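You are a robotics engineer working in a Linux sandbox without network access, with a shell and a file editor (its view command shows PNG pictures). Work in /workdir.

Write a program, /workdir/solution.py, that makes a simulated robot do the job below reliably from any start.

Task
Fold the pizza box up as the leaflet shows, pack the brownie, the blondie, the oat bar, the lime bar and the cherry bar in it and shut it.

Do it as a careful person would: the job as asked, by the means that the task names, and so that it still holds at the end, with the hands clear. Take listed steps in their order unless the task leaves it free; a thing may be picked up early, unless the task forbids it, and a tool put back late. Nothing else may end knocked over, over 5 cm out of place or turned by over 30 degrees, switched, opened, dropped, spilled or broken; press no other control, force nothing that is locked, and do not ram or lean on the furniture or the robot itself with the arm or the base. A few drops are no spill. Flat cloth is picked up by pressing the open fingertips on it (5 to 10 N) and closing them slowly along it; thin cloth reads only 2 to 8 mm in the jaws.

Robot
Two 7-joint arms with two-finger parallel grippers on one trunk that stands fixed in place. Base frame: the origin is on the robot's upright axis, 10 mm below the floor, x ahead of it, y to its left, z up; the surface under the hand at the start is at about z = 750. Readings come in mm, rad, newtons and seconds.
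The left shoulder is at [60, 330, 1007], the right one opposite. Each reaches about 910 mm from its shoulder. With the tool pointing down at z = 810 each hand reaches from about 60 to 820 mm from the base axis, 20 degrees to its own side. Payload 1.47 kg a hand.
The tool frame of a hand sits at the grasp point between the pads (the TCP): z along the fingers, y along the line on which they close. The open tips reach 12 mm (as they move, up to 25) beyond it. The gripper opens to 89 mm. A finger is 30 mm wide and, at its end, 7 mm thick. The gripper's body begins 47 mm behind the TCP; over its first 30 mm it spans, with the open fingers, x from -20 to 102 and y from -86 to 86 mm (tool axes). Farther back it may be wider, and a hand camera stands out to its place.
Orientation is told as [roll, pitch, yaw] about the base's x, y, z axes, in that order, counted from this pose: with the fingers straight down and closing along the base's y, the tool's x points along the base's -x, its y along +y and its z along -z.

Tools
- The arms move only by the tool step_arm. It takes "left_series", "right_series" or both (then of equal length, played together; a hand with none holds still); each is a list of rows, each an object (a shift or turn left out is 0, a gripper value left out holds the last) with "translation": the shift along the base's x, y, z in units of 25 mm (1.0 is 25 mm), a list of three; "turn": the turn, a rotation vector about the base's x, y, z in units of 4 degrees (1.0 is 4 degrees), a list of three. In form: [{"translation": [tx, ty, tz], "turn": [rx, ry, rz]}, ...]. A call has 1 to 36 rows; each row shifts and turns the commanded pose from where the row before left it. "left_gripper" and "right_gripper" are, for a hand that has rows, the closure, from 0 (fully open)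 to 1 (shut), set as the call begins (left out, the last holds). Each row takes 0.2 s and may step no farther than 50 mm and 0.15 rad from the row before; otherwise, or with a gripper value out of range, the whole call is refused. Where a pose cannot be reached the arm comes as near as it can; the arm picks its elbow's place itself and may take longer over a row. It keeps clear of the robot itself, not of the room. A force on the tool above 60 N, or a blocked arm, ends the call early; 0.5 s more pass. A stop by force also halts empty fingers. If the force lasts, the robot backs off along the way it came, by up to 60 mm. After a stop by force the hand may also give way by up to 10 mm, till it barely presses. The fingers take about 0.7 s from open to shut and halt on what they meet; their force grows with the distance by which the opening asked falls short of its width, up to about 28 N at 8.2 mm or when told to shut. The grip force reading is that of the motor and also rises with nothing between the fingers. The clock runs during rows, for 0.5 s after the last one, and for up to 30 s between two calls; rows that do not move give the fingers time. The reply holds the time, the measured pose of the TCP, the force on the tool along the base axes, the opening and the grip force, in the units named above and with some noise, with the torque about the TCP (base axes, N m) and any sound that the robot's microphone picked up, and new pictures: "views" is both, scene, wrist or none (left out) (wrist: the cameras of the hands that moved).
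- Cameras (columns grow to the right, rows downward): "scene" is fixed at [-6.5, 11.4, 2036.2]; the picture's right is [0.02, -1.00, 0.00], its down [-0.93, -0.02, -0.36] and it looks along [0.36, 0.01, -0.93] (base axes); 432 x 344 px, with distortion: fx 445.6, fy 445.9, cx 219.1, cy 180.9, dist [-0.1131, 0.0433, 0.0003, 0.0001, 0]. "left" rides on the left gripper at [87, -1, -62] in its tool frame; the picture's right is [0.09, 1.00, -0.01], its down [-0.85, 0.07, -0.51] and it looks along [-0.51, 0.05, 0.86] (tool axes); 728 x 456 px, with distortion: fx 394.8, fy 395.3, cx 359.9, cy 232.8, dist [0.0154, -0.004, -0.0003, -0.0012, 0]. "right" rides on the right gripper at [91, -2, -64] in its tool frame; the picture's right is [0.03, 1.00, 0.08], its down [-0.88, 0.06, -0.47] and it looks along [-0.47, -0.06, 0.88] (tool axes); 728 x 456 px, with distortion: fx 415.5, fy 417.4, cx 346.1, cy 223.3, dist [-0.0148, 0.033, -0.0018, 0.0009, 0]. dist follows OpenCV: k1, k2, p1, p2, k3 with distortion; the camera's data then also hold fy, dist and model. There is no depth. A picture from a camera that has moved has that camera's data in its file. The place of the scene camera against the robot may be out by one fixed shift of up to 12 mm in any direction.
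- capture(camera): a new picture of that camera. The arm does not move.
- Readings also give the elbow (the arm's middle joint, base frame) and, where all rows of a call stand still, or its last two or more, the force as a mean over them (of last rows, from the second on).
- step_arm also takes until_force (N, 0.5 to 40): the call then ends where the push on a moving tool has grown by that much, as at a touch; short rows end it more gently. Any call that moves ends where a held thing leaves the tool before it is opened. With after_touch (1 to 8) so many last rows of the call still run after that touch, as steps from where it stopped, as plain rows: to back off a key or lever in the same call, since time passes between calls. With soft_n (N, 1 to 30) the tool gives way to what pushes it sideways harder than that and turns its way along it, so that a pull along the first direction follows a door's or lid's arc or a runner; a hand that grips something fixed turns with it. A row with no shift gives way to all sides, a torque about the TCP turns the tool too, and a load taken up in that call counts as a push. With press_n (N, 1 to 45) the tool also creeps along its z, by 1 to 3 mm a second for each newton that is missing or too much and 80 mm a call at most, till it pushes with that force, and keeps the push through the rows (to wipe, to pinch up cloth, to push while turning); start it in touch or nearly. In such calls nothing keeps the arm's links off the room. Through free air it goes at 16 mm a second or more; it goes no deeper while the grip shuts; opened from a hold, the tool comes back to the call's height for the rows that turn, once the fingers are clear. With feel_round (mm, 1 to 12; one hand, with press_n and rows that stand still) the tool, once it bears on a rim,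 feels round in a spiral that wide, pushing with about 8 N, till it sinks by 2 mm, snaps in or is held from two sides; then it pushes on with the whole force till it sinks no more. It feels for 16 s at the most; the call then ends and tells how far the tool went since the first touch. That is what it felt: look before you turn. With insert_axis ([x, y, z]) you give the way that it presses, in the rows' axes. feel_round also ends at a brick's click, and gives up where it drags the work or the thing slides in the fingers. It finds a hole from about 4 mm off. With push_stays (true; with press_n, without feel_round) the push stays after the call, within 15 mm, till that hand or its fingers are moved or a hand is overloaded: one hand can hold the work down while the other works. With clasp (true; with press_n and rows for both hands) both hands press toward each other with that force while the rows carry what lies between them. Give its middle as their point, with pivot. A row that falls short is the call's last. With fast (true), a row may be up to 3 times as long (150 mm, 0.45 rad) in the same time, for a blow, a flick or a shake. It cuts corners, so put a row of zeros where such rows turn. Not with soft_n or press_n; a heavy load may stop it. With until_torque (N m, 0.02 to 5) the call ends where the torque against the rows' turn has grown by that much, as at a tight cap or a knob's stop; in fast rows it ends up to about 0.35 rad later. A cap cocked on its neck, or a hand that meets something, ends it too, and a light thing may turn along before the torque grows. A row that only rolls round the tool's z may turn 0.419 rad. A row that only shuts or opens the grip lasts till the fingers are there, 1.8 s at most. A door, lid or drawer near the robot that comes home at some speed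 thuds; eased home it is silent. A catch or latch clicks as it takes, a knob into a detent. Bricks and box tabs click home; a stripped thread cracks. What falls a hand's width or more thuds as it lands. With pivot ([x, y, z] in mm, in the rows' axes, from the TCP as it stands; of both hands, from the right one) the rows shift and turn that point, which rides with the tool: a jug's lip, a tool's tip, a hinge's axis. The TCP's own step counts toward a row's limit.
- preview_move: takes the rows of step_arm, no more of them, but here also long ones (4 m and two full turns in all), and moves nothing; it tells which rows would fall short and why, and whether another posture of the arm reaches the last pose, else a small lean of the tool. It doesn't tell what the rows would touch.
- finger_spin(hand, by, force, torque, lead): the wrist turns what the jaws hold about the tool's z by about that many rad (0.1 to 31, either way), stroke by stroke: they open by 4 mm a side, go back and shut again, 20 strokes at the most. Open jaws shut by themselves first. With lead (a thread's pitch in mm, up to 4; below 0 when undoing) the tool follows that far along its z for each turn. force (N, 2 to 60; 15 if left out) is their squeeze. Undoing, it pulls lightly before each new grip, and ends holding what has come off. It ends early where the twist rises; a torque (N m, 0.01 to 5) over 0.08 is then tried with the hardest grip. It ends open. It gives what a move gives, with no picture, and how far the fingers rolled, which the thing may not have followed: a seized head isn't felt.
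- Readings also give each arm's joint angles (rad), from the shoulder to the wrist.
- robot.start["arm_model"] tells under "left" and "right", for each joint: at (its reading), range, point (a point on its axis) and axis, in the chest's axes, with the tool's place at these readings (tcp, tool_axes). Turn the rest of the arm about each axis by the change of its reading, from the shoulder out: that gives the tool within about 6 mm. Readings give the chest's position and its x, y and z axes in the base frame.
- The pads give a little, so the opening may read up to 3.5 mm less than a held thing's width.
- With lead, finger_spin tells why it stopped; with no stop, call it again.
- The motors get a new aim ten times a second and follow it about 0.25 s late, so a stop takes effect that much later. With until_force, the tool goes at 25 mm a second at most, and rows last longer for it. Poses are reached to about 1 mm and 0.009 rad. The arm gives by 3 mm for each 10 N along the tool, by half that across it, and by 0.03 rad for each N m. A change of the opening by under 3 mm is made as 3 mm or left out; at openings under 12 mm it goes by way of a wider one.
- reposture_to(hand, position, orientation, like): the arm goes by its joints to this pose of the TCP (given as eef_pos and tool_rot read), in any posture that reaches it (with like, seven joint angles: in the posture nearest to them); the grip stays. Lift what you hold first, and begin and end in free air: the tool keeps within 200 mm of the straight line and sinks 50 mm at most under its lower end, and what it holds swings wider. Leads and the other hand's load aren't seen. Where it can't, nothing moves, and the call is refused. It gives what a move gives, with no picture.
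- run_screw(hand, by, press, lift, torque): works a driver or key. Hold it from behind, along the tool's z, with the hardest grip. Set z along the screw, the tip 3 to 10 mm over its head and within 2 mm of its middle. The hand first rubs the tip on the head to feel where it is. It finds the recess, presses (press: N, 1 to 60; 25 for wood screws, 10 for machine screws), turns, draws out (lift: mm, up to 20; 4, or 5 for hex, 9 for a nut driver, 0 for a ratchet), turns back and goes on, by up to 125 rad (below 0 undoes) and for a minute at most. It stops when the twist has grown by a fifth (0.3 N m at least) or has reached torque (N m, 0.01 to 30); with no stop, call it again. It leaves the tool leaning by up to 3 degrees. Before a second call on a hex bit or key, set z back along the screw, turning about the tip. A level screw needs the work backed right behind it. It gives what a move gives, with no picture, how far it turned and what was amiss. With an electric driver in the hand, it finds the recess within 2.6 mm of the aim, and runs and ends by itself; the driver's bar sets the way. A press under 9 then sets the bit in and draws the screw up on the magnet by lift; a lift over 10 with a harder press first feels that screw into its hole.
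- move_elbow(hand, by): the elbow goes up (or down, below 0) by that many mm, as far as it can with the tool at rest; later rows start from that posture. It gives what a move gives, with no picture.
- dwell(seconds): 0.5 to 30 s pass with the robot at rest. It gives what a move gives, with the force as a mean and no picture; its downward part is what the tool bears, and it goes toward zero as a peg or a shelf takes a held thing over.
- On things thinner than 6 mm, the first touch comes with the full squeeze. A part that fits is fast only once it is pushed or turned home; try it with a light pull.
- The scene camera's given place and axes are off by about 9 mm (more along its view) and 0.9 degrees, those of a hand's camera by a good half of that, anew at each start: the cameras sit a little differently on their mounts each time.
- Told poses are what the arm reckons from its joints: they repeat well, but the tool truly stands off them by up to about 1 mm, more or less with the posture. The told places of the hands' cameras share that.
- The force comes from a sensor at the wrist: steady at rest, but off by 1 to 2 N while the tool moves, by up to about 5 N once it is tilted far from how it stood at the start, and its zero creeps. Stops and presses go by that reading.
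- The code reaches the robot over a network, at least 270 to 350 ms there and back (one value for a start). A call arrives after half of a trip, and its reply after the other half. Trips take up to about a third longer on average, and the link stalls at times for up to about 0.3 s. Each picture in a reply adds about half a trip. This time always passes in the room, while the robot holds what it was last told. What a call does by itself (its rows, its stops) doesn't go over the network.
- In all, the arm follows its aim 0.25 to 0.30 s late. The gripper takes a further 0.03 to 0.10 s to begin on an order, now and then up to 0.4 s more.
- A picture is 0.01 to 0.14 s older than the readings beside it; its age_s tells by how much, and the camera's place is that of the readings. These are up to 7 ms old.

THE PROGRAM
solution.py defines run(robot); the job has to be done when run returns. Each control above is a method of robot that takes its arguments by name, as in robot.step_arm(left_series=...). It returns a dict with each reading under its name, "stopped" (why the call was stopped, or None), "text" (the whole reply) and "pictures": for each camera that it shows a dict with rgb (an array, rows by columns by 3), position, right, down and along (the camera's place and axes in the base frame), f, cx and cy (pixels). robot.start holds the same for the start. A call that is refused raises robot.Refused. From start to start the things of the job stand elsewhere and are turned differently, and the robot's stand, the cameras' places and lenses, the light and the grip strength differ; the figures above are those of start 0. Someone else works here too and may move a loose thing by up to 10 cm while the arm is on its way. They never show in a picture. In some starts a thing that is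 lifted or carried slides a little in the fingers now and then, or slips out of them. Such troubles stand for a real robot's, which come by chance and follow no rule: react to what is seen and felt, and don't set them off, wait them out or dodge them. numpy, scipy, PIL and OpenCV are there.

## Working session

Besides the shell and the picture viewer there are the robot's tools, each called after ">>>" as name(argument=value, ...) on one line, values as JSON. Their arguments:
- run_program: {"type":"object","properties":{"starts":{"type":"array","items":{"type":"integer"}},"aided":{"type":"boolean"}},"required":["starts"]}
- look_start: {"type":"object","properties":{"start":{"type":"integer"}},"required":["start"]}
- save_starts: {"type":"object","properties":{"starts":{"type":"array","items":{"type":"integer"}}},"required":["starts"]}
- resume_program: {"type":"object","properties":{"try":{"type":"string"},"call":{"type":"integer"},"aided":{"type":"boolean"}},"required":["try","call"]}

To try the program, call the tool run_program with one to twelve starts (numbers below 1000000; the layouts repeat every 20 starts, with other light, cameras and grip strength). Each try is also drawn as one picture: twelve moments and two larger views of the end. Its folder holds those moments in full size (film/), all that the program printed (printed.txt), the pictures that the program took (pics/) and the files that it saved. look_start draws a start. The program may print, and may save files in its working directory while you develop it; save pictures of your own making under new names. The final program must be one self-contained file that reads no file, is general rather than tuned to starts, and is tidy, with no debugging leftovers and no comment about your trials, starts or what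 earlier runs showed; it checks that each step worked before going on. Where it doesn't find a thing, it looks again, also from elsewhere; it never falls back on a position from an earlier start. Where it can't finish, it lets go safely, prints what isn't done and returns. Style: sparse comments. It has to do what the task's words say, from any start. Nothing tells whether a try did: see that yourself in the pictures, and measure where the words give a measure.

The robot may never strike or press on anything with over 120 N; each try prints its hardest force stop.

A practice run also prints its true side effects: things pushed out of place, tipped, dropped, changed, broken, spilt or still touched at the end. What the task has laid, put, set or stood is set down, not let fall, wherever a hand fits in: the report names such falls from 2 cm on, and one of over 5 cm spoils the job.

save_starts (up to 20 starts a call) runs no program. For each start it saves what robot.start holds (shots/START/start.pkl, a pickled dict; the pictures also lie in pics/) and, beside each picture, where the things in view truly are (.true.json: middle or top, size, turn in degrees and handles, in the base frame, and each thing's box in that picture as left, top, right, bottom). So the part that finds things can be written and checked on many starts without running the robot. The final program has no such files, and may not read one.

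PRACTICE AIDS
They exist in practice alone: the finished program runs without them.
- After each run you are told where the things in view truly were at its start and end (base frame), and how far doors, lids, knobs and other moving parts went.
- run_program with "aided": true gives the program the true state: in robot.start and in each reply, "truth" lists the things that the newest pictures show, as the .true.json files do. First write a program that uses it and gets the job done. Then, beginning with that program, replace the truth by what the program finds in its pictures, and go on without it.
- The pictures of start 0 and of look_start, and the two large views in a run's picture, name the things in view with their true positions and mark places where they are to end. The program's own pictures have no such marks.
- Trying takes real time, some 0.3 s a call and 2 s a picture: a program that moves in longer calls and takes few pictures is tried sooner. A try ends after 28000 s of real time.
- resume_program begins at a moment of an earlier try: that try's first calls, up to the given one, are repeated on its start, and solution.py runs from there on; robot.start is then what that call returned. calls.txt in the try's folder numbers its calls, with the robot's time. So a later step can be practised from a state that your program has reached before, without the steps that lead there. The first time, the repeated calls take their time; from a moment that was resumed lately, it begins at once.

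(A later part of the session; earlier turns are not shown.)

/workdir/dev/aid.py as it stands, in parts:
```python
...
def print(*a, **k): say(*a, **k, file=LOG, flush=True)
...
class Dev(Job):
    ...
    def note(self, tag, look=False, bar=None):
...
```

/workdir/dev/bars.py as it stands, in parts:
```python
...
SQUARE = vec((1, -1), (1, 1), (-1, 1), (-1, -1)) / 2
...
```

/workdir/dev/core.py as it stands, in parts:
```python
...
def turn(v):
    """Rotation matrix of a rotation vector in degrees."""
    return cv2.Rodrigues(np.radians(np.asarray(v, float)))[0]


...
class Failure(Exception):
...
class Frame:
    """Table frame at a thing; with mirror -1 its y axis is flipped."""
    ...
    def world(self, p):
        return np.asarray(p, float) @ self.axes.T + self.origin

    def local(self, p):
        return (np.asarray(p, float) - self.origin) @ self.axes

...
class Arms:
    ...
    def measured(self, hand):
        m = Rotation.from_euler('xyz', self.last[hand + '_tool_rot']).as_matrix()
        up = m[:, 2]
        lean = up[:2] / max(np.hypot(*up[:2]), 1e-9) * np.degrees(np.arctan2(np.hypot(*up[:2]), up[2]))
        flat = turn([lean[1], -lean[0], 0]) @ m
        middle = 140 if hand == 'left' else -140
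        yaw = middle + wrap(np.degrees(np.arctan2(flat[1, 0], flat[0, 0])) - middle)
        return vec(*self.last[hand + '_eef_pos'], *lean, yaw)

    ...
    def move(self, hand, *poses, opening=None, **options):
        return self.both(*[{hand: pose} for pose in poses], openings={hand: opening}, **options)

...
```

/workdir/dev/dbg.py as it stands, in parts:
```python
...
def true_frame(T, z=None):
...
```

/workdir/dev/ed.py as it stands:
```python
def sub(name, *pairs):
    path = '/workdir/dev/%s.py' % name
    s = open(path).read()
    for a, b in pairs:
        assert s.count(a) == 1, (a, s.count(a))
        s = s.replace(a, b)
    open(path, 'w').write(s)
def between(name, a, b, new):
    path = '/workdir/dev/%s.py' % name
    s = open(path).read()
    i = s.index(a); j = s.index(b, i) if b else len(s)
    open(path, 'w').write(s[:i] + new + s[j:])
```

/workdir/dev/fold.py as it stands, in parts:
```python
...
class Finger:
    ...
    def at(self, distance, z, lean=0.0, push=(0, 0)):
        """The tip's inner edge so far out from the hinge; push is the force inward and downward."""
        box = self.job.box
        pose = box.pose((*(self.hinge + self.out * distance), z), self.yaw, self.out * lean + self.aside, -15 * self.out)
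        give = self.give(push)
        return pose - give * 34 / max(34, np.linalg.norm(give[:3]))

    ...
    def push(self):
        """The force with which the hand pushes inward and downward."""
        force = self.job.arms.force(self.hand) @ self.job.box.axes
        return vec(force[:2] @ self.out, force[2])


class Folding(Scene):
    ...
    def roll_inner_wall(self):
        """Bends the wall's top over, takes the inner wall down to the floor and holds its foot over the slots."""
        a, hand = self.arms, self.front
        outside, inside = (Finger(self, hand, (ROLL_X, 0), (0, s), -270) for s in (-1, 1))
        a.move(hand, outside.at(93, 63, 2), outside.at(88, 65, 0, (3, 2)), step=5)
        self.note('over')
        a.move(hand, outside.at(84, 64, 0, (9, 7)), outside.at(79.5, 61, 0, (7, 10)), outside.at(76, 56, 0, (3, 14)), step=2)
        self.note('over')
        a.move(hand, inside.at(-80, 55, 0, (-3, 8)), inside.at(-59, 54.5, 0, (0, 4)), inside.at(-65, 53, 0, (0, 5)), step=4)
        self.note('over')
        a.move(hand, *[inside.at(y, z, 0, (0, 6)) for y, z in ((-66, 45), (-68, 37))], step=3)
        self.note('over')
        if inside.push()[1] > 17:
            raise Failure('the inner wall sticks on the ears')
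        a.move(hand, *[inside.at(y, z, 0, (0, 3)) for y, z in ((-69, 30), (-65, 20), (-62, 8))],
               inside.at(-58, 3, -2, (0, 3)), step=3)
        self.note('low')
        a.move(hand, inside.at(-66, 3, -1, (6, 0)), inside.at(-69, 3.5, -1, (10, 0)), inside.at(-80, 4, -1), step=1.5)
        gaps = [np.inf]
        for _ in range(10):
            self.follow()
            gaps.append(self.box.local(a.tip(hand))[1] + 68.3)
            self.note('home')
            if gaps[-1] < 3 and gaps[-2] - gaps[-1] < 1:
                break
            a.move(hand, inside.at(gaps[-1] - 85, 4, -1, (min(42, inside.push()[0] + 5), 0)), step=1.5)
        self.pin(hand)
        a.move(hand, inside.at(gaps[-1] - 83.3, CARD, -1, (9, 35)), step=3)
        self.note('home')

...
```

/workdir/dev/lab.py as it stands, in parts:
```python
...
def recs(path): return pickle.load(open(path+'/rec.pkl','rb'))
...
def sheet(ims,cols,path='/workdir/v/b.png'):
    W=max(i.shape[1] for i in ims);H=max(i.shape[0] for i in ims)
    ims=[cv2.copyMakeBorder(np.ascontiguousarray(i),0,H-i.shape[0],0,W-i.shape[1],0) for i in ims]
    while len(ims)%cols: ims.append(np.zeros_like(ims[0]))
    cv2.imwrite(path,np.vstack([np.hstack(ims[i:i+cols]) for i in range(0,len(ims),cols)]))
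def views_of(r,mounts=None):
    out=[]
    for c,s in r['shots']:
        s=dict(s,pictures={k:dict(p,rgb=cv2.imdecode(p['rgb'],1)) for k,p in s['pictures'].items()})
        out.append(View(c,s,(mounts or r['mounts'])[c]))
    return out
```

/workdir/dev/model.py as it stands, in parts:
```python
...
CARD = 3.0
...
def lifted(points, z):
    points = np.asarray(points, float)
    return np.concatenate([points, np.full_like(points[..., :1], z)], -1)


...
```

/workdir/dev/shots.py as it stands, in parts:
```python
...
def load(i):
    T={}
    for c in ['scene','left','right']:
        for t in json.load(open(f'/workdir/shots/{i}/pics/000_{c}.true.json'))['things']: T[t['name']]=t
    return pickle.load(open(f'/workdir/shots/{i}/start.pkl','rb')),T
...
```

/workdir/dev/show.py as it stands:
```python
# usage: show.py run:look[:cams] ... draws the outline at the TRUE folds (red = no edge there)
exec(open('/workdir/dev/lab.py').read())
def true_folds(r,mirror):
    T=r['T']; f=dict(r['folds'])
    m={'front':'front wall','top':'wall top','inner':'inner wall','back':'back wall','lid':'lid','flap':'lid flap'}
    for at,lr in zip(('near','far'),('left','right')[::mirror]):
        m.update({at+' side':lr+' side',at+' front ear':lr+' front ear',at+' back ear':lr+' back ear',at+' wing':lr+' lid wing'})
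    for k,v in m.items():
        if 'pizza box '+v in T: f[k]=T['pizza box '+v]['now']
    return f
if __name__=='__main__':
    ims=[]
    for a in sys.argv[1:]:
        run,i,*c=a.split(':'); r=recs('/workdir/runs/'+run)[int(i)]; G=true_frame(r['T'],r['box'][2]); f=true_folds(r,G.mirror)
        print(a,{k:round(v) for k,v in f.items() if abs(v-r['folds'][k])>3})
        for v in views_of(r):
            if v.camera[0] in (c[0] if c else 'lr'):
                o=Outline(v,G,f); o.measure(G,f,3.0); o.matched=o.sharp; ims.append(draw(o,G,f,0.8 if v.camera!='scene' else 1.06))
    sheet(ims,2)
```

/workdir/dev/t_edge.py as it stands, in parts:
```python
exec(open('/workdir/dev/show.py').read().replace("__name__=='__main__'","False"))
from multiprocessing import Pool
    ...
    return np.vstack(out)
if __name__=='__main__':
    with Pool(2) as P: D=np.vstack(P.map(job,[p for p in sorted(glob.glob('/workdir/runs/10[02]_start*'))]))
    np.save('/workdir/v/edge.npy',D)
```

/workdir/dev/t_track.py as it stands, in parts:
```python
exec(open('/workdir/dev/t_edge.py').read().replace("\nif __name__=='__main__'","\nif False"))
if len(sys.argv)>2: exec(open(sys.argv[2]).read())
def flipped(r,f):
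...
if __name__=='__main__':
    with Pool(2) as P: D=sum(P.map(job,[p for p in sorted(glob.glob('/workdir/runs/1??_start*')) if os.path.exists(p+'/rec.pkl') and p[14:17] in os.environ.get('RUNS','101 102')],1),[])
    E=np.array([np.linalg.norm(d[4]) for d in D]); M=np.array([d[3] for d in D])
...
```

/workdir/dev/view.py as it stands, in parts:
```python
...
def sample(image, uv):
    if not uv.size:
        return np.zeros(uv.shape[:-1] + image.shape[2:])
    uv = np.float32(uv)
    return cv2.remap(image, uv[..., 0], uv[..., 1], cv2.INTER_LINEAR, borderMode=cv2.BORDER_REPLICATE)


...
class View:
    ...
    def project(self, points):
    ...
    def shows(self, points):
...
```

View /workdir/v/b.png

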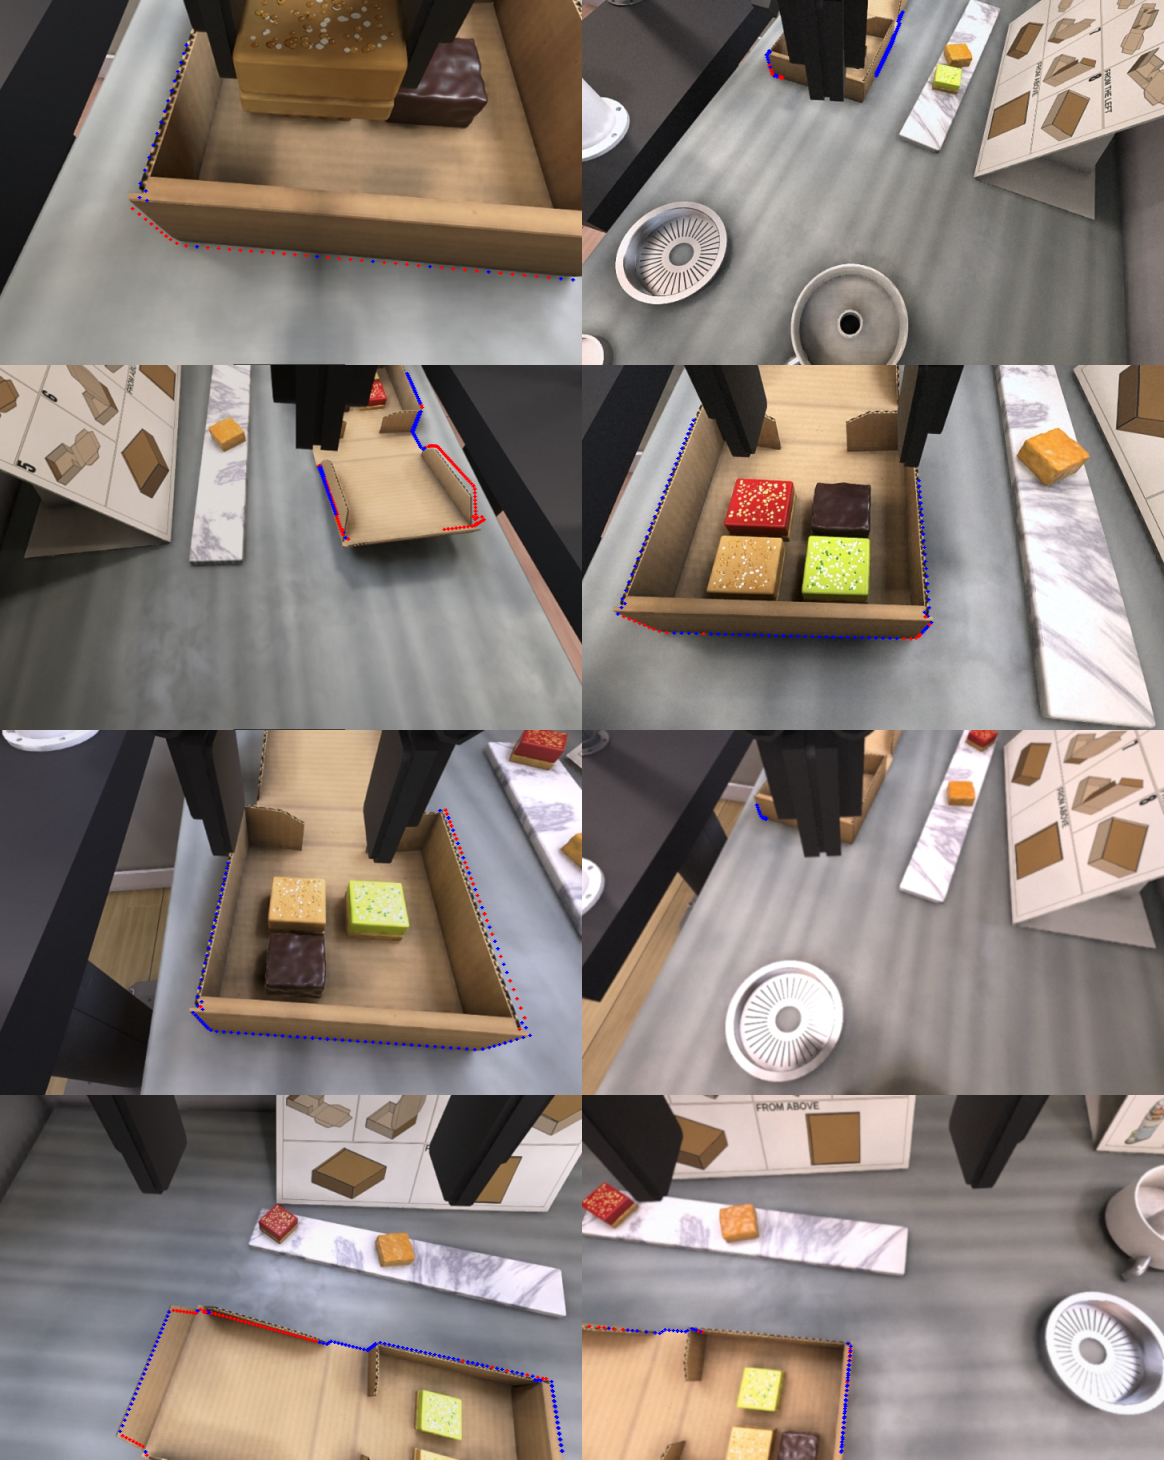

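```bash
cd /workdir && sed -n '/^pack_bar/,$p' runs/106_start10/log.txt | grep -v -e hover -e ' set' | cut -c1-200 | sed 's/  */ /g; s/grip [-0-9.:]* //g' | head -62; echo == 13;  sed -n '/^fold_ears/,$p' runs/106_start13/log.txt | cut -c1-200 | sed 's/  */ /g'; echo == 14;  sed -n '/^lock_front/,/^crease_w/p' runs/106_start14/log.txt | cut -c1-200 | sed 's/  */ /g'
```

```text
pack_bar 
 L25 t=747 ok 0.70 moved 2.5 err [1. 2.] 0.2 
 L26 t=760 ok 0.69 moved 2.9 err [0.9 1.8] 0.3 
 L27 t=774 ok 0.88 moved 3.9 err [-0.2 1. ] -0.4 
 L29 t=815 ok 0.80 moved 1.7 err [ 0.4 -0.2] -0.2 
 packed [-33.1 4.1 3. ] q 0.65 ('lime bar', array([-1.7, 1.2]), 0, array([-1.6, 1.7]))
pack_bar 
 L31 t=838 ok 0.88 moved 0.5 err [-0.2 0.9] -0.3 
 L33 t=882 ok 0.78 moved 1.3 err [ 0.1 -0.5] -0.2 
 packed [31.3 5.7 3. ] q 0.67 ('blondie', array([-0.1, 2.4]), -1, array([ 0.5, -0.4]))
pack_bar 
 L35 t=905 ok 0.89 moved 0.8 err [-0.5 1.1] -0.4 
 L37 t=948 ok 0.79 moved 2.1 err [-0.3 -0.1] -0.1 
 packed [-27.9 -36.7 3. ] q 0.46 ('cherry bar', array([1.7, 8.6]), 0, array([3.1, 0.2]))
FAILED Failure('the bar is not to be seen in its place') [] []
 failed 
pack_bar 1
 L40 t=981 ok 0.92 moved 1.4 err [-0.3 -0. ] -0.2 b:10 l:5
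 L41 t=988 ok 0.86 moved 0.7 err [-0.3 0.3] -0.4 
 L43 t=1028 ok 0.84 moved 3.1 err [0.6 2.1] -0.1 
 packed [-30.9 -52. 3. ] q 0.52 ('cherry bar', array([ 2.2, -11.8]), 0, array([-0.9, -0.7]))
pack_bar 
 L45 t=1053 ok 0.88 moved 1.2 err [-0.3 0.9] -0.3 
 L47 t=1090 ok 0.78 moved 2.9 err [ 0.7 -0.1] 0.1 
 packed [ 31.9 -48. 3. ] q 0.52 ('oat bar', array([ 0.7, -0.4]), 1, array([-2. , -0.5]))
pack_bar 
 L49 t=1112 ok 0.88 moved 0.3 err [-0.4 0.8] -0.3 
FAILED Failure('no more bars are to be seen') [] []
 failed 
pack_bar 1
 L51 t=1127 ok 0.92 moved 1.4 err [-0.2 -0.1] -0.1 b:11 l:3
 L52 t=1136 ok 0.83 moved 0.6 err [ 0.1 -0.1] -0.2 
 L54 t=1186 ok 0.72 moved 1.3 err [ 0.1 -0.4] -0.3 
 packed [ 0.9 60.2 3. ] q 0.50 ('brownie', array([0.8, 0.7]), 0, array([-2.6, 0.6]))
shut_lid 
 L56 t=1213 ok 0.79 moved 1.8 err [0.4 1.7] -0.1 l:13 b:3
 under [ -2.1 -100.1 47.4] F[-1 1 22] [ -0.9 312.5 28.7] F[0 0 1] 
 lid 50 [ -2.1 -100.2 47.4] F[-1 1 22] bw=91 lid=47 fl=43 
 ridge [ -0.7 -99.7 45.9] F[-1 0 5] [-1.5 86.7 52.2] F[ 0 -1 14] lid=66 
 ridge [ -0.6 -117. 51.6] F[-1 0 0] [-1.5 87.4 51.3] F[ 1 0 39] lid=72 
 half [ -0.3 -106.5 57.4] F[ 0 -3 0] [-1.7 89.7 51.3] F[ 0 5 40] bw=87 fl=80 
 in [ -0.2 -92.2 54.3] F[ 0 -2 -2] [-1.6 89.9 51.4] F[ 0 5 40] fl=98 
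 gape 6 [ -0.1 -94.2 53.7] F[ 0 -5 0] [-1.8 86.5 52. ] F[ 0 6 42] bw=91 lid=77 fl=105 
 away [-2. 86.1 50.1] F[ 2 1 37] lid=86 fl=94 
 home [-2.5 84.5 50.6] F[ 1 4 42] lid=91 fl=89 
 off [-0.1 85.5 70. ] F[0 0 0] Lbe=92 Rbe=93 bw=88 lid=94 fl=85 
 pressed [ 0.9 -54.4 45.8] F[-1 0 1] 
 L57 t=1286 ok 0.75 moved 6.1 err [0.6 1.6] 0.1 l:103 b:79
FAILED Failure('the back stands at 79 degrees') [] []
 failed 
shut_lid 1
 L59 t=1312 ok 0.83 moved 2.4 err [0.4 0.1] -0.2 l:97 b:86
 pressed [ 1.1 -55.1 45.7] F[0 1 1] 
 L60 t=1342 ok 0.75 moved 2.3 err [0.1 1.6] -0.2 l:105 b:78
FAILED Failure('the back stands at 78 degrees') [] []
 failed 
shut_lid 2
 L62 t=1369 ok 0.75 moved 3.0 err [ 1. -0.3] -0.3 l:97 b:86
 pressed [ 2.6 -53.7 45.6] F[0 1 1] 
 L63 t=1396 ok 0.75 moved 2.6 err [0.4 1.6] -0.1 l:105 b:77
FAILED Failure('the back stands at 77 degrees') [] []
 failed 
== 13
fold_ears 
 L10 t=201 ok 0.71 moved 0.2 err [-0.3 0.2] -0.1 
 ear flat [-64.1 -51.4 8.8] F[ 1 -1 1] [-2.9 81.7 4. ] F[-2 -1 40] Ls=87 Rs=94 Lfe=172 
 ear flat [ 64.4 -50.9 9. ] F[ 0 -1 1] [-2.8 81.7 4. ] F[-2 -1 39] Rs=88 Lfe=98 Rfe=171 
 ear flat [ -2. -80.1 4.2] F[-3 -1 40] [-64.3 50.9 8.9] F[1 0 0] Rfe=96 Lbe=171 
 ear flat [ -1.8 -80. 4.2] F[-3 -1 40] [64.2 50.3 8.7] F[-1 -1 0] Rs=87 Rbe=171 
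 L11 t=313 ok 0.63 moved 1.3 err [0.4 0.3] -0.2 Lbe=98 Rbe=96
crease_front 
 L12 t=335 ok 0.84 moved 0.8 err [0.1 0.3] 0.2 Ls=92 Rs=92
 loaded [-1.1 -0.7] [ -0.5 -207.3 0.2] F[ -1 -22 6] [-0.6 50.5 4.2] F[-1 9 47] 
 pry [ 1.4 -203.3 19.6] F[ 0 -1 0] [-0.5 50.9 4.2] F[-1 -1 46] wt=2 iw=15 
 raised [ -1.2 -89.9 82.2] F[ 0 -1 2] [-0.4 50.5 4.2] F[-1 -1 47] fw=88 wt=9 iw=25 
 L13 t=370 ok 0.73 moved 0.7 err [0.4 0.3] -0.0 fw=46 wt=3 iw=16 f:44
lock_front 
 L14 t=374 ok 0.68 moved 2.2 err [-0.7 -0.9] 0.1 f:47
 raised [ -49.7 -105.9 42.4] F[ 1 -9 0] [-51.7 51.8 4.2] F[-2 -2 49] Lfe=100 Rfe=100 fw=91 
 raised [ -49.7 -106.9 42.3] F[ 0 -5 0] [-51.7 50.9 4.2] F[-2 -2 49] 
 over [ -50.5 -102.9 64.6] F[ 0 -2 1] [-51.6 51. 4.2] F[-2 -1 49] Lfe=98 Rfe=96 wt=5 
 over [-50. -90.5 55.4] F[ 1 -2 9] [-51.6 51.1 4.2] F[-2 -2 49] Lfe=111 Rfe=110 wt=54 iw=29 
 over [-50.9 -49.6 53.6] F[1 0 5] [-51.5 51.1 4.1] F[-2 -2 49] Lfe=98 Rfe=96 fw=87 wt=64 
 over [-51. -51.6 42.5] F[-5 -1 17] [-51.5 51.1 4.1] F[-2 -1 48] wt=82 iw=37 
FAILED Failure('the inner wall sticks on the ears') [] []
 failed [-51. -51.6 42.5] F[-5 -1 17] [-51.5 51.1 4.1] F[-2 -1 48] Lfe=96 iw=41 
lock_front 1
 L16 t=437 ok 0.81 moved 3.5 err [ 0.3 -0.5] -0.1 fw=52 wt=45 iw=19 f:53
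 L17 t=449 ok 0.59 moved 2.2 err [-0.6 -1. ] 0.1 f:55
 raised [ -52.2 -106.1 40.9] F[ 0 -9 1] [-50.5 53. 4.1] F[ 0 -1 47] Lfe=98 Rfe=98 fw=91 
 raised [ -52.2 -106.8 40.9] F[ 0 -6 0] [-50.5 52.3 4.1] F[-1 -1 47] 
 over [ -52.3 -102. 64.2] F[ 0 -2 1] [-50.5 52.4 4.1] F[-1 -1 47] Rfe=96 fw=76 wt=48 
 over [-53.2 -90. 52.7] F[ 1 -2 8] [-50.5 52.4 4.1] F[ 0 -1 47] fw=82 wt=73 iw=25 
 over [-52.9 -50.2 51.6] F[0 0 3] [-50.5 52.5 4.1] F[-1 -1 47] fw=84 iw=27 
 over [-52.6 -51.6 41.5] F[-6 -3 23] [-50.5 52.5 4.1] F[ 0 -1 47] Lfe=96 wt=77 iw=46 
FAILED Failure('the inner wall sticks on the ears') [] []
 failed [-52.6 -51.6 41.5] F[-6 -3 23] [-50.5 52.5 4.1] F[ 0 -1 47] wt=80 iw=52 
lock_front 2
 L19 t=514 ok 0.91 moved 3.4 err [0.3 0.6] -0.0 Lfe=91 Rfe=91 fw=52 wt=46 iw=25 f:52
 L20 t=527 ok 0.58 moved 2.5 err [-0.6 -0.8] 0.2 f:55
 raised [ -49.6 -106.2 41.3] F[ 2 -9 -1] [-52. 53.6 4. ] F[-1 0 47] Lfe=98 Rfe=98 fw=91 
 raised [ -49.7 -106.9 41.4] F[ 0 -5 0] [-52. 53. 4.] F[ 0 0 47] 
 over [ -50.6 -102.3 64.7] F[ 1 -2 0] [-51.9 53. 4. ] F[-1 1 47] fw=73 wt=47 
 over [-52.4 -91.5 52.6] F[ 1 -2 9] [-51.9 53. 4. ] F[ 0 0 47] fw=77 wt=72 iw=31 
 over [-51.5 -50.1 51.3] F[ 1 -1 2] [-51.9 53. 4. ] F[ 0 0 47] fw=83 wt=69 iw=33 
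 over [-51.6 -52. 41.5] F[-4 0 18] [-51.8 53. 4.1] F[ 0 0 47] Rfe=96 wt=73 iw=50 
FAILED Failure('the inner wall sticks on the ears') [] []
 failed [-51.6 -52. 41.5] F[-4 0 18] [-51.8 53. 4.1] F[ 0 0 47] Lfe=96 iw=54 
== 14
lock_front 
 L14 t=372 ok 0.74 moved 0.8 err [-0.5 -0.3] 0.0 f:46
 raised [ -49.9 -106.3 41.7] F[ 1 -10 -2] [-52. 52.5 3.8] F[-2 -1 47] Lfe=103 Rfe=103 fw=91 
 raised [ -50. -106.8 41.8] F[-2 -4 0] [-52. 52. 3.8] F[-1 -1 47] 
 over [ -50. -103.3 64. ] F[ 1 -3 0] [-51.9 52.1 3.8] F[-1 -1 48] Lfe=98 Rfe=96 wt=6 
 over [-50. -90.9 54.1] F[ 3 -4 9] [-51.7 52.3 3.8] F[-1 0 47] Lfe=112 Rfe=111 wt=57 iw=28 
 over [-51.4 -48. 52.2] F[-1 1 4] [-51.6 52.4 3.8] F[-1 0 47] Lfe=98 Rfe=96 fw=88 wt=66 
 over [-51.5 -50.6 41.2] F[-5 -1 17] [-51.5 52.4 3.8] F[-1 0 47] wt=82 iw=38 
 low [-51. -42.8 2.8] F[-1 -1 6] [-51.5 52.4 3.8] F[-1 0 47] Lfe=90 Rfe=90 wt=97 iw=52 
 home [-51. -55.3 3.4] F[ 0 11 0] [-52. 52. 3.9] F[-1 -6 45] wt=84 iw=81 
 home [-51. -58. 2.7] F[-1 12 2] [-52. 52. 3.9] F[ 0 -6 45] wt=79 iw=89 
 home [-50.9 -61.1 2.8] F[ 1 13 2] [-52. 52. 3.9] F[ 0 -7 44] wt=73 iw=98 
 home [-51.1 -66.3 2.8] F[ 0 10 3] [-52. 52. 3.9] F[ 0 -7 44] fw=90 wt=70 iw=108 
 home [-51.2 -68.6 2.7] F[ 1 15 0] [-52. 52. 3.9] F[ 0 -7 44] iw=109 
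 home [-51.5 -68.9 2.7] F[ 0 22 1] [-52. 52. 4.] F[ 0 -9 43] 
 home [-51.5 -69.3 2.2] F[ 0 9 36] [-52. 51.5 4. ] F[ 1 -9 43] wt=76 iw=104 
 latched [-51.4 -69.1 2. ] F[ 0 7 35] [ 55.1 -96. 54. ] F[ 0 -3 34] wt=81 iw=100 ['heard: click, click']
 latched [-51.5 -69.2 2. ] F[ 1 7 35] [ 55.1 -96. 53.7] F[ 0 -1 39] wt=84 iw=97 
 latched [-52. -61. 5.5] F[0 0 0] [ 54.9 -95.8 52.3] F[ 0 -2 37] wt=95 iw=85 
 L15 t=453 ok 0.80 moved 1.7 err [-0.1 1.4] 0.0 wt=94 f:89
crease_wings 
```

```bash
cd /workdir && python3 - <<'E'
import glob,re
for p in sorted(glob.glob('runs/10[0-6]_start*/log.txt')):
    L=[re.sub(r'  +',' ',l.rstrip()) for l in open(p)]
    idx=[i for i,l in enumerate(L) if l.startswith(' over')]
    for k in range(0,len(idx)-3,4):
        i=idx[k+3]
        f=lambda l: re.sub(r'(F\[[^\]]*\]) \[[^\]]*\] F\[[^\]]*\]',r'\1',l)[:75]
        print(p[5:-8],f(L[i-1])[5:],'|',f(L[i])[5:],'|',f(L[i+1])[:45])
E
```

```text
100_start0  [ -0.4 -90.2 54.9] F[ 1 -2 10] wt=53 |  [ -0.4 -88.3 50.8] F[ 1 -2 29] Lfe=109 Rfe=108 wt=86 iw=14 |  over [ -1. -64.8 53. ] F[ 0 -3 5] Lfe=105 Rf
100_start12  [ 0.8 -89.5 54.6] F[ 2 -3 9] wt=56 |  [ 0.9 -88. 50.6] F[ 2 -4 29] Lfe=109 Rfe=110 wt=86 iw=13 |  over [ 0.1 -65.2 52. ] F[ 0 -6 8] Lfe=106 Rf
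100_start12  [ -2.5 -93.6 57.7] F[1 0 3] fw=79 wt=66 iw=19 |  [ -2.5 -91.8 52.2] F[ 3 -1 6] wt=79 iw=22 |  over [ -2.5 -91.8 50. ] F[ 0 -5 32] wt=95 iw
100_start12  [ -2.4 -101.1 62.3] F[ 1 -1 1] fw=66 wt=55 iw=14 |  [ -4.9 -91.6 55.4] F[ 2 -1 3] fw=71 wt=76 iw=19 |  over [ -4.8 -90.4 50.2] F[ 1 -2 8] wt=89 iw=
100_start17  [ 0.5 -91.4 54.8] F[ 2 -3 10] wt=53 |  [ 0.4 -89.4 50.7] F[ 0 -3 31] Rfe=109 wt=86 iw=14 |  over [ -0. -66. 52.4] F[ 0 -3 5] Lfe=107 Rfe
100_start17  [ -2.5 -91.5 56.5] F[ 2 -1 4] fw=69 wt=70 iw=24 |  [ -2.5 -90.9 50.4] F[ 2 -1 6] fw=68 wt=84 iw=28 |  over [ -2.5 -91.1 49.5] F[-2 -6 34] wt=89 iw
100_start17  [ -0.8 -103.2 62.4] F[ 0 -1 0] fw=66 wt=50 |  [ -2.2 -90.9 54.2] F[2 0 4] fw=72 wt=75 iw=23 |  over [ -2.4 -91.8 50.4] F[ 1 -2 10] fw=70 wt
100_start17 ed [ -1.6 -103.8 40.3] F[ 0 -1 0] fw=84 |  [ -2.8 -100.4 62.3] F[0 0 0] fw=70 wt=54 |  over [ -5.2 -87.7 53.3] F[ 1 -1 3] fw=77 wt=
100_start17  [ -5.1 -89.3 49.9] F[-4 -6 39] wt=95 iw=12 |  [ -3.5 -66.8 50.7] F[-1 -7 11] Lfe=105 Rfe=105 fw=91 wt=87 iw=14 | FAILED Failure('stopped in row 13 (right hand
100_start18  [ 0.9 -91.3 55. ] F[ 2 -4 10] wt=52 |  [ 1. -89.3 50.7] F[ 1 -5 33] wt=85 iw=13 |  over [ 0.2 -64.1 51.7] F[ 0 -3 7] Lfe=109 Rf
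100_start18  [ -4. -91.8 54.7] F[ 0 -1 1] fw=55 wt=50 iw=67 |  [ -4.8 -91.3 50.5] F[-2 -2 8] iw=71 |  over [ -5. -90.1 49.7] F[-5 -5 36] Lfe=103 R
100_start19  [ 0.6 -90.2 53.8] F[ 2 -4 11] wt=61 |  [ 0.3 -88.6 50.3] F[-1 -4 33] wt=87 iw=11 |  over [ -0.3 -63.1 51.4] F[ 1 -1 6] Lfe=105 R
100_start5  [ 0.1 -89.3 55.4] F[ 1 0 11] Lfe=106 Rfe=105 wt=51 |  [ -0.3 -88.8 52.5] F[-1 -5 36] Lfe=98 Rfe=96 wt=69 iw=25 |  over [ 0.3 -65.7 53.5] F[ 0 -6 10] wt=67 iw=
100_start5  [ -3.9 -89.8 57.8] F[2 0 3] fw=81 wt=64 iw=21 |  [ -4.2 -89.1 52.9] F[1 0 8] wt=76 iw=24 |  over [ -4.2 -88.1 50.3] F[ 0 -4 32] wt=94 iw
100_start9  [ -0.6 -90.9 54.4] F[ 2 -3 10] wt=56 |  [ -0.7 -89.3 50.4] F[ 2 -2 30] Lfe=106 Rfe=106 wt=87 iw=14 |  over [ -1.4 -65.9 52. ] F[ 0 -4 6] Lfe=103 R
101_start12  [-51. -46.7 54.5] F[ 0 -3 4] Lfe=108 Rfe=108 wt=53 |  [-51. -49.4 36.9] F[-2 1 4] Lfe=96 Rfe=97 wt=87 |  low [-50. -42.1 3.9] F[0 2 2] Lfe=91 Rfe=91 
101_start17  [-51.2 -46.8 53.8] F[ 0 -2 4] Lfe=110 Rfe=110 wt=56 iw=36 |  [-51.2 -47.6 44.4] F[-5 1 19] Lfe=108 Rfe=108 wt=69 iw=42 |  low [-51.2 -43.1 3.6] F[0 1 2] Lfe=90 Rfe=90
101_start18  [-50.5 -47.2 54.7] F[ 1 -1 2] Lfe=108 Rfe=108 wt=53 |  [-50.1 -47.8 42.7] F[-4 1 15] Lfe=104 Rfe=104 wt=71 iw=44 |  low [-50.8 -42.4 3.5] F[-1 2 1] Lfe=91 Rfe=9
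101_start21  [-52.2 -46.5 51.9] F[ 0 -1 2] Lfe=102 Rfe=101 wt=79 |  [-49.9 -49.1 38.2] F[-1 3 9] Lfe=92 Rfe=92 fw=88 wt=97 iw=28 |  low [-50.6 -42.7 3. ] F[0 1 4] Lfe=90 Rfe=90
101_start4  [-52. -46.7 54.3] F[ 0 -1 3] wt=57 |  [-52.3 -48.8 39.3] F[-2 2 7] Lfe=98 Rfe=96 wt=86 iw=35 |  low [-52.2 -43.1 3.8] F[0 2 0] Lfe=90 Rfe=90
101_start5  [-51.1 -47.7 53.6] F[ 0 -2 4] Lfe=101 Rfe=101 wt=61 |  [-50.8 -48.7 41.6] F[-5 0 15] wt=81 iw=37 |  low [-50.4 -41.1 3.3] F[0 3 3] Lfe=92 Rfe=92
102_start11  [-49.9 -46.9 53.5] F[ 0 -2 3] Lfe=107 Rfe=107 wt=62 iw=28 |  [-49.9 -48. 41.3] F[-5 1 15] Lfe=102 Rfe=101 wt=79 iw=38 |  low [-49.2 -41.6 3.2] F[-1 2 2] Lfe=92 Rfe=9
102_start12  [-50.8 -48.3 53.8] F[ 1 -2 4] Lfe=106 Rfe=106 wt=61 |  [-50.7 -49.1 42.4] F[-3 -1 15] Lfe=101 Rfe=101 wt=82 iw=33 |  low [-50.3 -42.9 4.1] F[0 2 2] Lfe=92 Rfe=92
102_start17  [-49.7 -46.7 53.7] F[ 0 -2 4] Lfe=109 Rfe=109 wt=60 iw=30 |  [-50. -47.6 43.4] F[-4 1 18] Lfe=105 Rfe=105 wt=72 iw=41 |  low [-49.6 -42.2 3.7] F[0 2 2] Lfe=91 Rfe=91
102_start19  [-51.7 -46.8 53.2] F[ 0 -1 4] Lfe=107 Rfe=107 wt=63 |  [-51.1 -46.5 41.5] F[-3 2 14] Lfe=102 Rfe=102 wt=80 iw=34 |  low [-51.4 -42.1 2.9] F[0 2 3] Lfe=91 Rfe=91
102_start21  [-51.8 -47.5 51.7] F[-1 0 2] Lfe=101 Rfe=101 wt=79 |  [-50.3 -48.7 38.2] F[1 2 8] Lfe=91 Rfe=91 fw=88 wt=96 iw=30 |  low [-51. -43.5 3. ] F[0 2 3] iw=51
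102_start4  [-52. -47.2 54.2] F[0 0 2] Lfe=106 Rfe=106 wt=59 |  [-51.2 -48.6 40.4] F[-2 2 8] Lfe=99 Rfe=96 wt=85 iw=33 |  low [-51.8 -42.7 3.9] F[0 3 0] Lfe=90 Rfe=90
102_start7  [-51.2 -48.9 54. ] F[ 0 -3 4] Lfe=107 Rfe=107 wt=57 |  [-51.1 -48.9 44.2] F[-5 0 18] wt=76 |  low [-51.2 -43.8 3.5] F[0 2 1] Lfe=90 Rfe=90
105_start12  [-50.1 -48.6 54.2] F[ 0 -3 4] Lfe=107 Rfe=107 wt=59 iw=30 |  [-50.4 -48.7 44.4] F[-6 -1 21] wt=75 iw=35 | FAILED Failure('stopped in row 8 (left hand):
105_start12  [-52.8 -48.5 52.1] F[ 0 -1 2] fw=90 wt=68 |  [-52. -51.6 35.1] F[0 0 4] Lfe=94 Rfe=94 wt=94 iw=37 |  low [-51.4 -44.1 3.4] F[ 0 -1 5] wt=98 iw=53
105_start2  [-51.9 -47.7 54.2] F[ 0 -2 3] Lfe=108 Rfe=108 wt=56 iw=33 |  [-51.7 -47.9 43.1] F[-6 1 17] Lfe=104 Rfe=104 wt=74 iw=39 |  low [-51.5 -42.2 3.6] F[1 2 1] Lfe=90 Rfe=90
105_start21  [-51.5 -46.9 52.3] F[0 0 2] Lfe=100 Rfe=100 wt=78 |  [-49. -49.3 38.6] F[-1 3 8] Lfe=95 Rfe=95 wt=97 iw=22 |  low [-49.8 -43.5 3.2] F[0 2 3] Lfe=92 Rfe=92
105_start3  [-49.9 -47.2 53.9] F[-1 -2 4] Lfe=109 Rfe=109 wt=52 iw=38 |  [-49.8 -47.4 43.3] F[-3 0 14] Lfe=106 Rfe=106 wt=70 iw=42 |  low [-49.9 -42.6 3.6] F[0 2 1] Lfe=90 Rfe=90
105_start4  [-50.5 -47.2 53.8] F[ 0 -1 3] Lfe=106 Rfe=106 wt=60 |  [-50.3 -48.7 39.2] F[-1 2 8] Lfe=98 Rfe=96 wt=86 iw=34 |  low [-50.1 -42.3 3.8] F[0 3 0] Lfe=90 Rfe=90
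105_start7  [-51.6 -46.5 53.4] F[ 0 -3 4] Lfe=108 Rfe=108 wt=58 |  [-51.3 -47.1 43.9] F[-5 -2 19] wt=74 iw=36 |  low [-51.8 -42.5 3.1] F[0 1 4] Lfe=90 Rfe=90
106_start10  [-51.2 -48.1 53.4] F[0 1 5] Rfe=95 fw=88 wt=59 |  [-51.2 -50.6 41.2] F[-2 0 13] wt=79 iw=42 |  low [-51.2 -42. 3.2] F[0 3 3] Rfe=90 wt=93 i
106_start13  [-50.9 -49.6 53.6] F[1 0 5] Lfe=98 Rfe=96 fw=87 wt=64 |  [-51. -51.6 42.5] F[-5 -1 17] wt=82 iw=37 | FAILED Failure('the inner wall sticks on the 
106_start13  [-52.9 -50.2 51.6] F[0 0 3] fw=84 iw=27 |  [-52.6 -51.6 41.5] F[-6 -3 23] Lfe=96 wt=77 iw=46 | FAILED Failure('the inner wall sticks on the 
106_start13  [-51.5 -50.1 51.3] F[ 1 -1 2] fw=83 wt=69 iw=33 |  [-51.6 -52. 41.5] F[-4 0 18] Rfe=96 wt=73 iw=50 | FAILED Failure('the inner wall sticks on the 
106_start14  [-51.4 -48. 52.2] F[-1 1 4] Lfe=98 Rfe=96 fw=88 wt=66 |  [-51.5 -50.6 41.2] F[-5 -1 17] wt=82 iw=38 |  low [-51. -42.8 2.8] F[-1 -1 6] Lfe=90 Rfe=9
106_start15  [-52.5 -49.4 53.7] F[-1 1 5] Lfe=98 Rfe=95 fw=87 wt=60 |  [-52.6 -52.2 41.7] F[-4 0 14] fw=86 wt=82 iw=39 |  low [-52.5 -43.6 3.2] F[0 2 0] Lfe=90 Rfe=90
106_start16  [-51.6 -49.6 52.9] F[0 2 4] Lfe=98 Rfe=95 fw=87 wt=66 |  [-51.5 -51.2 42.3] F[-3 0 15] wt=84 iw=33 |  low [-51.3 -43.5 3.2] F[1 3 1] Lfe=90 Rfe=90
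106_start8  [-50.9 -47.3 53.8] F[0 1 4] Lfe=98 Rfe=95 fw=88 wt=61 |  [-50.5 -50.4 41.2] F[-3 0 14] fw=86 wt=82 iw=38 |  low [-50.5 -42.1 3.2] F[1 3 1] Lfe=90 Rfe=90
```

```bash
cd /workdir
python3 - <<'E'
import sys; sys.path.insert(0,'dev')
from ed import *
sub('fold', ("""        a.move(hand, *[inside.at(y, z, 0, (0, 6)) for y, z in ((-66, 45), (-68, 37))], step=3)
        self.note('over')
        if inside.push()[1] > 17:
            raise Failure('the inner wall sticks on the ears')
        a.move(hand, *[inside.at(y, z, 0, (0, 3)) for y, z in ((-69, 30), (-65, 20), (-62, 8))],
               inside.at(-58, 3, -2, (0, 3)), step=3)
""", """        a.move(hand, *[inside.at(y, z, 0, (0, 6)) for y, z in ((-66, 45), (-68, 37), (-69, 31), (-65, 21))], step=3)
        self.note('over')
        if inside.push()[1] > 28:
            raise Failure('the inner wall sticks on the ears')
        a.move(hand, inside.at(-62, 8, 0, (0, 3)), inside.at(-58, 3, -2, (0, 3)), step=3)
"""))
E
cat > /tmp/inbox.py <<'E'
def tops_in(view, box):
    """For each mm of the box's floor, how much a bar's top shows there by its four edges, and at which yaw."""
    grid, scores = np.stack(np.mgrid[-110:111, -110:111], -1).astype(float), []
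    for yaw in range(-45, 45, 5):
        spin = turn([0, 0, yaw])[:2, :2]
        points = box.world(lifted(grid @ spin.T, CARD + 22))
        image = cv2.GaussianBlur(np.log(sample(view.rgb, view.project(points)) + 15), (0, 0), BL)
        sides = []
        for axis, (along, across) in enumerate((((33, 1), (5, 1)), ((1, 33), (1, 5)))):
            step = np.linalg.norm(cv2.blur(np.gradient(image, axis=axis), along), axis=-1)
            step = step / (step + K)
            step = (step + cv2.dilate(step, np.ones(across))) / 2
            sides += [np.roll(step, shift, axis) for shift in (-22, 22)]
        scores.append(sample(np.prod(sides, 0) ** 0.25, (grid[40:-40, 40:-40] @ spin + 110)[..., ::-1]))
    return np.max(scores, 0), 5 * np.argmax(scores, 0) - 45
E
cat > dev/t_in.py <<'E'
exec(open('/workdir/dev/t_edge.py').read().replace("\nif __name__=='__main__'","\nif False"))
def collect(p):
    R=recs(p); out=[]
    for i,r in enumerate(R):
        if r['stage']!='pack_bar' or 'free' in r or not r['box']: continue
        G=true_frame(r['T'],r['box'][2])
        if G is None: continue
        for (c,s),v in zip(r['shots'],views_of(r)):
            if c=='scene': continue
            t=G.local(s[c+'_eef_pos'])
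            if abs(t[0])<60 and abs(t[1])<80 and 130<t[2]<300:
                B={n:(G.local(r['T'][n]['centre']),r['T'][n]['yaw'],r['T'][n]['size']) for n in NAMES if n in r['T']}
                B={n:b for n,b in B.items() if abs(b[0][:2]).max()<85}
                out.append((p[14:]+':%d'%i,c,s,r['mounts'][c],(*G.origin,G.yaw,G.mirror),B,r['box']))
    return out
if __name__=='__main__':
    with Pool(2) as P: D=sum(P.map(collect,[p for p in sorted(glob.glob('/workdir/runs/[01]??_start*')) if os.path.exists(p+'/rec.pkl') and p[14:17]>='095'],1),[])
    pickle.dump(D,open('/workdir/v/inbox.pkl','wb')); print(len(D),sorted({d[0].split(':')[0] for d in D}))
E
python3 dev/t_in.py
```

```text
98 ['100_start0', '100_start19', '100_start5', '100_start9', '102_start11', '102_start12', '102_start17', '102_start19', '102_start21', '102_start7', '105_start12', '105_start2', '105_start21', '105_start3', '105_start4', '105_start7', '106_start10', '106_start14', '106_start15', '106_start16', '106_start8']
```

```bash
cd /workdir && cat > dev/t_in2.py <<'E'
exec(open('/workdir/dev/t_edge.py').read().replace("\nif __name__=='__main__'","\nif False"))
exec(open('/tmp/inbox.py').read())
BL=float(sys.argv[1]); K=float(sys.argv[2])
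D=pickle.load(open('/workdir/v/inbox.pkl','rb'))
def job(d):
    name,c,s,m,g,B,box=d
    v=views_of(dict(shots=[(c,s)],mounts={c:m}))[0]; G=Frame(*g)
    t=time.time(); S,Y=tops_in(v,G); t=time.time()-t
    cells=np.stack(np.mgrid[-70:71,-70:71],-1); out=[]; free=np.ones(S.shape,bool)
    for n,(p,yaw,size) in B.items():
        dist=np.linalg.norm(cells-p[:2],axis=-1)
        others=np.all([np.abs(cells-q[0][:2]).max(-1)>38 for k,q in B.items() if k!=n]+[dist<999],0)
        k=np.argmax(S*others); e=cells.reshape(-1,2)[k]-p[:2]
        vis=v.shows(G.world(lifted(p[:2]+SQUARE*44,25))).mean()
        out.append((name,n,p[:2],e,S.ravel()[k],vis,size))
        free&=np.abs(cells-p[:2]).max(-1)>38
    return out,(name,(S*free).max(),cells.reshape(-1,2)[np.argmax(S*free)]),t
if __name__=='__main__':
    with Pool(2) as P: R=P.map(job,D)
    A=sum([r[0] for r in R],[]); print(len(A),'time',np.mean([r[2] for r in R]).round(2))
    for n in NAMES:
        a=[x for x in A if x[1]==n and x[5]==1]
        print(n,len(a),'err',np.percentile([np.linalg.norm(x[3]) for x in a],(50,90,100)),'score',np.percentile([x[4]*100 for x in a],(0,10,50)),'size',np.min([x[6] for x in a],0),np.max([x[6] for x in a],0))
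    print('false',np.percentile([r[1][1]*100 for r in R],(50,90,100)))
    for x in [x for x in A if np.linalg.norm(x[3])>4][:25]: print(*x[:4],'%.2f'%x[4],x[5])
E
python3 dev/t_in2.py 0.8 0.05
```

```text
282 time 0.11
brownie 39 err [2.7 5.8 8.5] score [74.7 76.3 79.9] size [41. 41. 21.] [48. 48. 24.]
blondie 39 err [1.7 3.1 4. ] score [72.2 74.2 82.3] size [41. 41. 20.] [46. 46. 24.]
oat bar 25 err [ 2.1  4.4 25.4] score [67.3 74.1 81.7] size [41. 41. 20.] [47. 47. 24.]
lime bar 45 err [  1.5   3.8 100.2] score [68.4 75.1 83.3] size [41. 41. 21.] [47. 47. 24.]
cherry bar 50 err [1.8 4.5 7.1] score [78.7 81.9 84.9] size [41. 41. 21.] [47. 47. 24.]
false [61.7 69.9 75.8]
100_start0:33 brownie [-30.8  50.8] [-4.2  1.2] 0.76 1.0
100_start0:44 oat bar [30.1 27.3] [-3.1 -4.3] 0.75 1.0
100_start5:56 oat bar [30.7 30.8] [-3.7 -2.8] 0.72 1.0
100_start5:56 lime bar [-32.7 -56.5] [-0.3  6.5] 0.62 0.5
100_start9:37 brownie [-30.7  -3.7] [0.7 5.7] 0.77 0.5
100_start9:37 cherry bar [-30.2 -55.8] [-39.8 117.8] 0.62 0.0
100_start9:49 brownie [-30.8  -3.7] [1.8 4.7] 0.79 1.0
102_start11:37 cherry bar [-31.3 -53.9] [-38.7 122.9] 0.58 0.5
102_start11:45 brownie [31.3 27.4] [-3.3 -2.4] 0.78 1.0
102_start11:45 cherry bar [-31.3 -53.9] [1.3 8.9] 0.77 0.5
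102_start12:45 oat bar [-29.4  51.2] [  2.4 -12.2] 0.75 0.5
102_start12:49 lime bar [-31. -54.] [9. 3.] 0.62 0.5
102_start12:49 cherry bar [ 32.1 -29.3] [-0.1  9.3] 0.78 0.5
102_start17:49 brownie [29.7 37.8] [-4.7  1.2] 0.75 1.0
102_start17:49 blondie [-30.9 -53.6] [-5.1  9.6] 0.68 0.25
102_start19:37 oat bar [-30.7  68.4] [ -0.3 -25.4] 0.67 1.0
102_start19:41 oat bar [-30.7  68.4] [ -1.3 -28.4] 0.63 0.0
102_start19:49 brownie [30.7 32.4] [-5.7  0.6] 0.84 0.75
102_start19:49 blondie [-31.1   1. ] [0.1 5. ] 0.79 0.5
102_start19:49 lime bar [-31.7 -41.2] [100.7 108.2] 0.60 0.25
102_start21:44 blondie [-30.5 -53.9] [-39.5  40.9] 0.65 0.5
105_start12:43 oat bar [-29.4  50.7] [  1.4 -10.7] 0.79 0.5
105_start12:47 brownie [-31.1 -54.4] [ 66.1 -15.6] 0.58 0.5
105_start12:47 cherry bar [ 32.2 -30.4] [ 0.8 19.4] 0.76 0.5
105_start2:38 cherry bar [-30.4  53.4] [ 4.4 -5.4] 0.78 0.0
```

```bash
cd /workdir && cat > dev/t_in3.py <<'E'
exec(open('/workdir/dev/t_edge.py').read().replace("\nif __name__=='__main__'","\nif False"))
D=pickle.load(open('/workdir/v/inbox.pkl','rb'))
ims=[];seen=set()
for name,c,s,m,g,B,box in D:
    if len(B)!=4 or name.split(':')[0] in seen: continue
    seen.add(name.split(':')[0])
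    v=views_of(dict(shots=[(c,s)],mounts={c:m}))[0]; G=Frame(*g)
    grid=np.stack(np.mgrid[-100:101,-100:101],-1).astype(float)
    im=np.uint8(sample(v.rgb,v.project(G.world(lifted(grid,25)))))[:,:,::-1].copy()
    for n,(p,yaw,size) in B.items(): cv2.circle(im,(int(round(p[1]+100)),int(round(p[0]+100))),2,(255,0,0),-1)
    ims.append(im)
sheet(ims[:18],6)
E
python3 dev/t_in3.py
```

```text
(no output)
```

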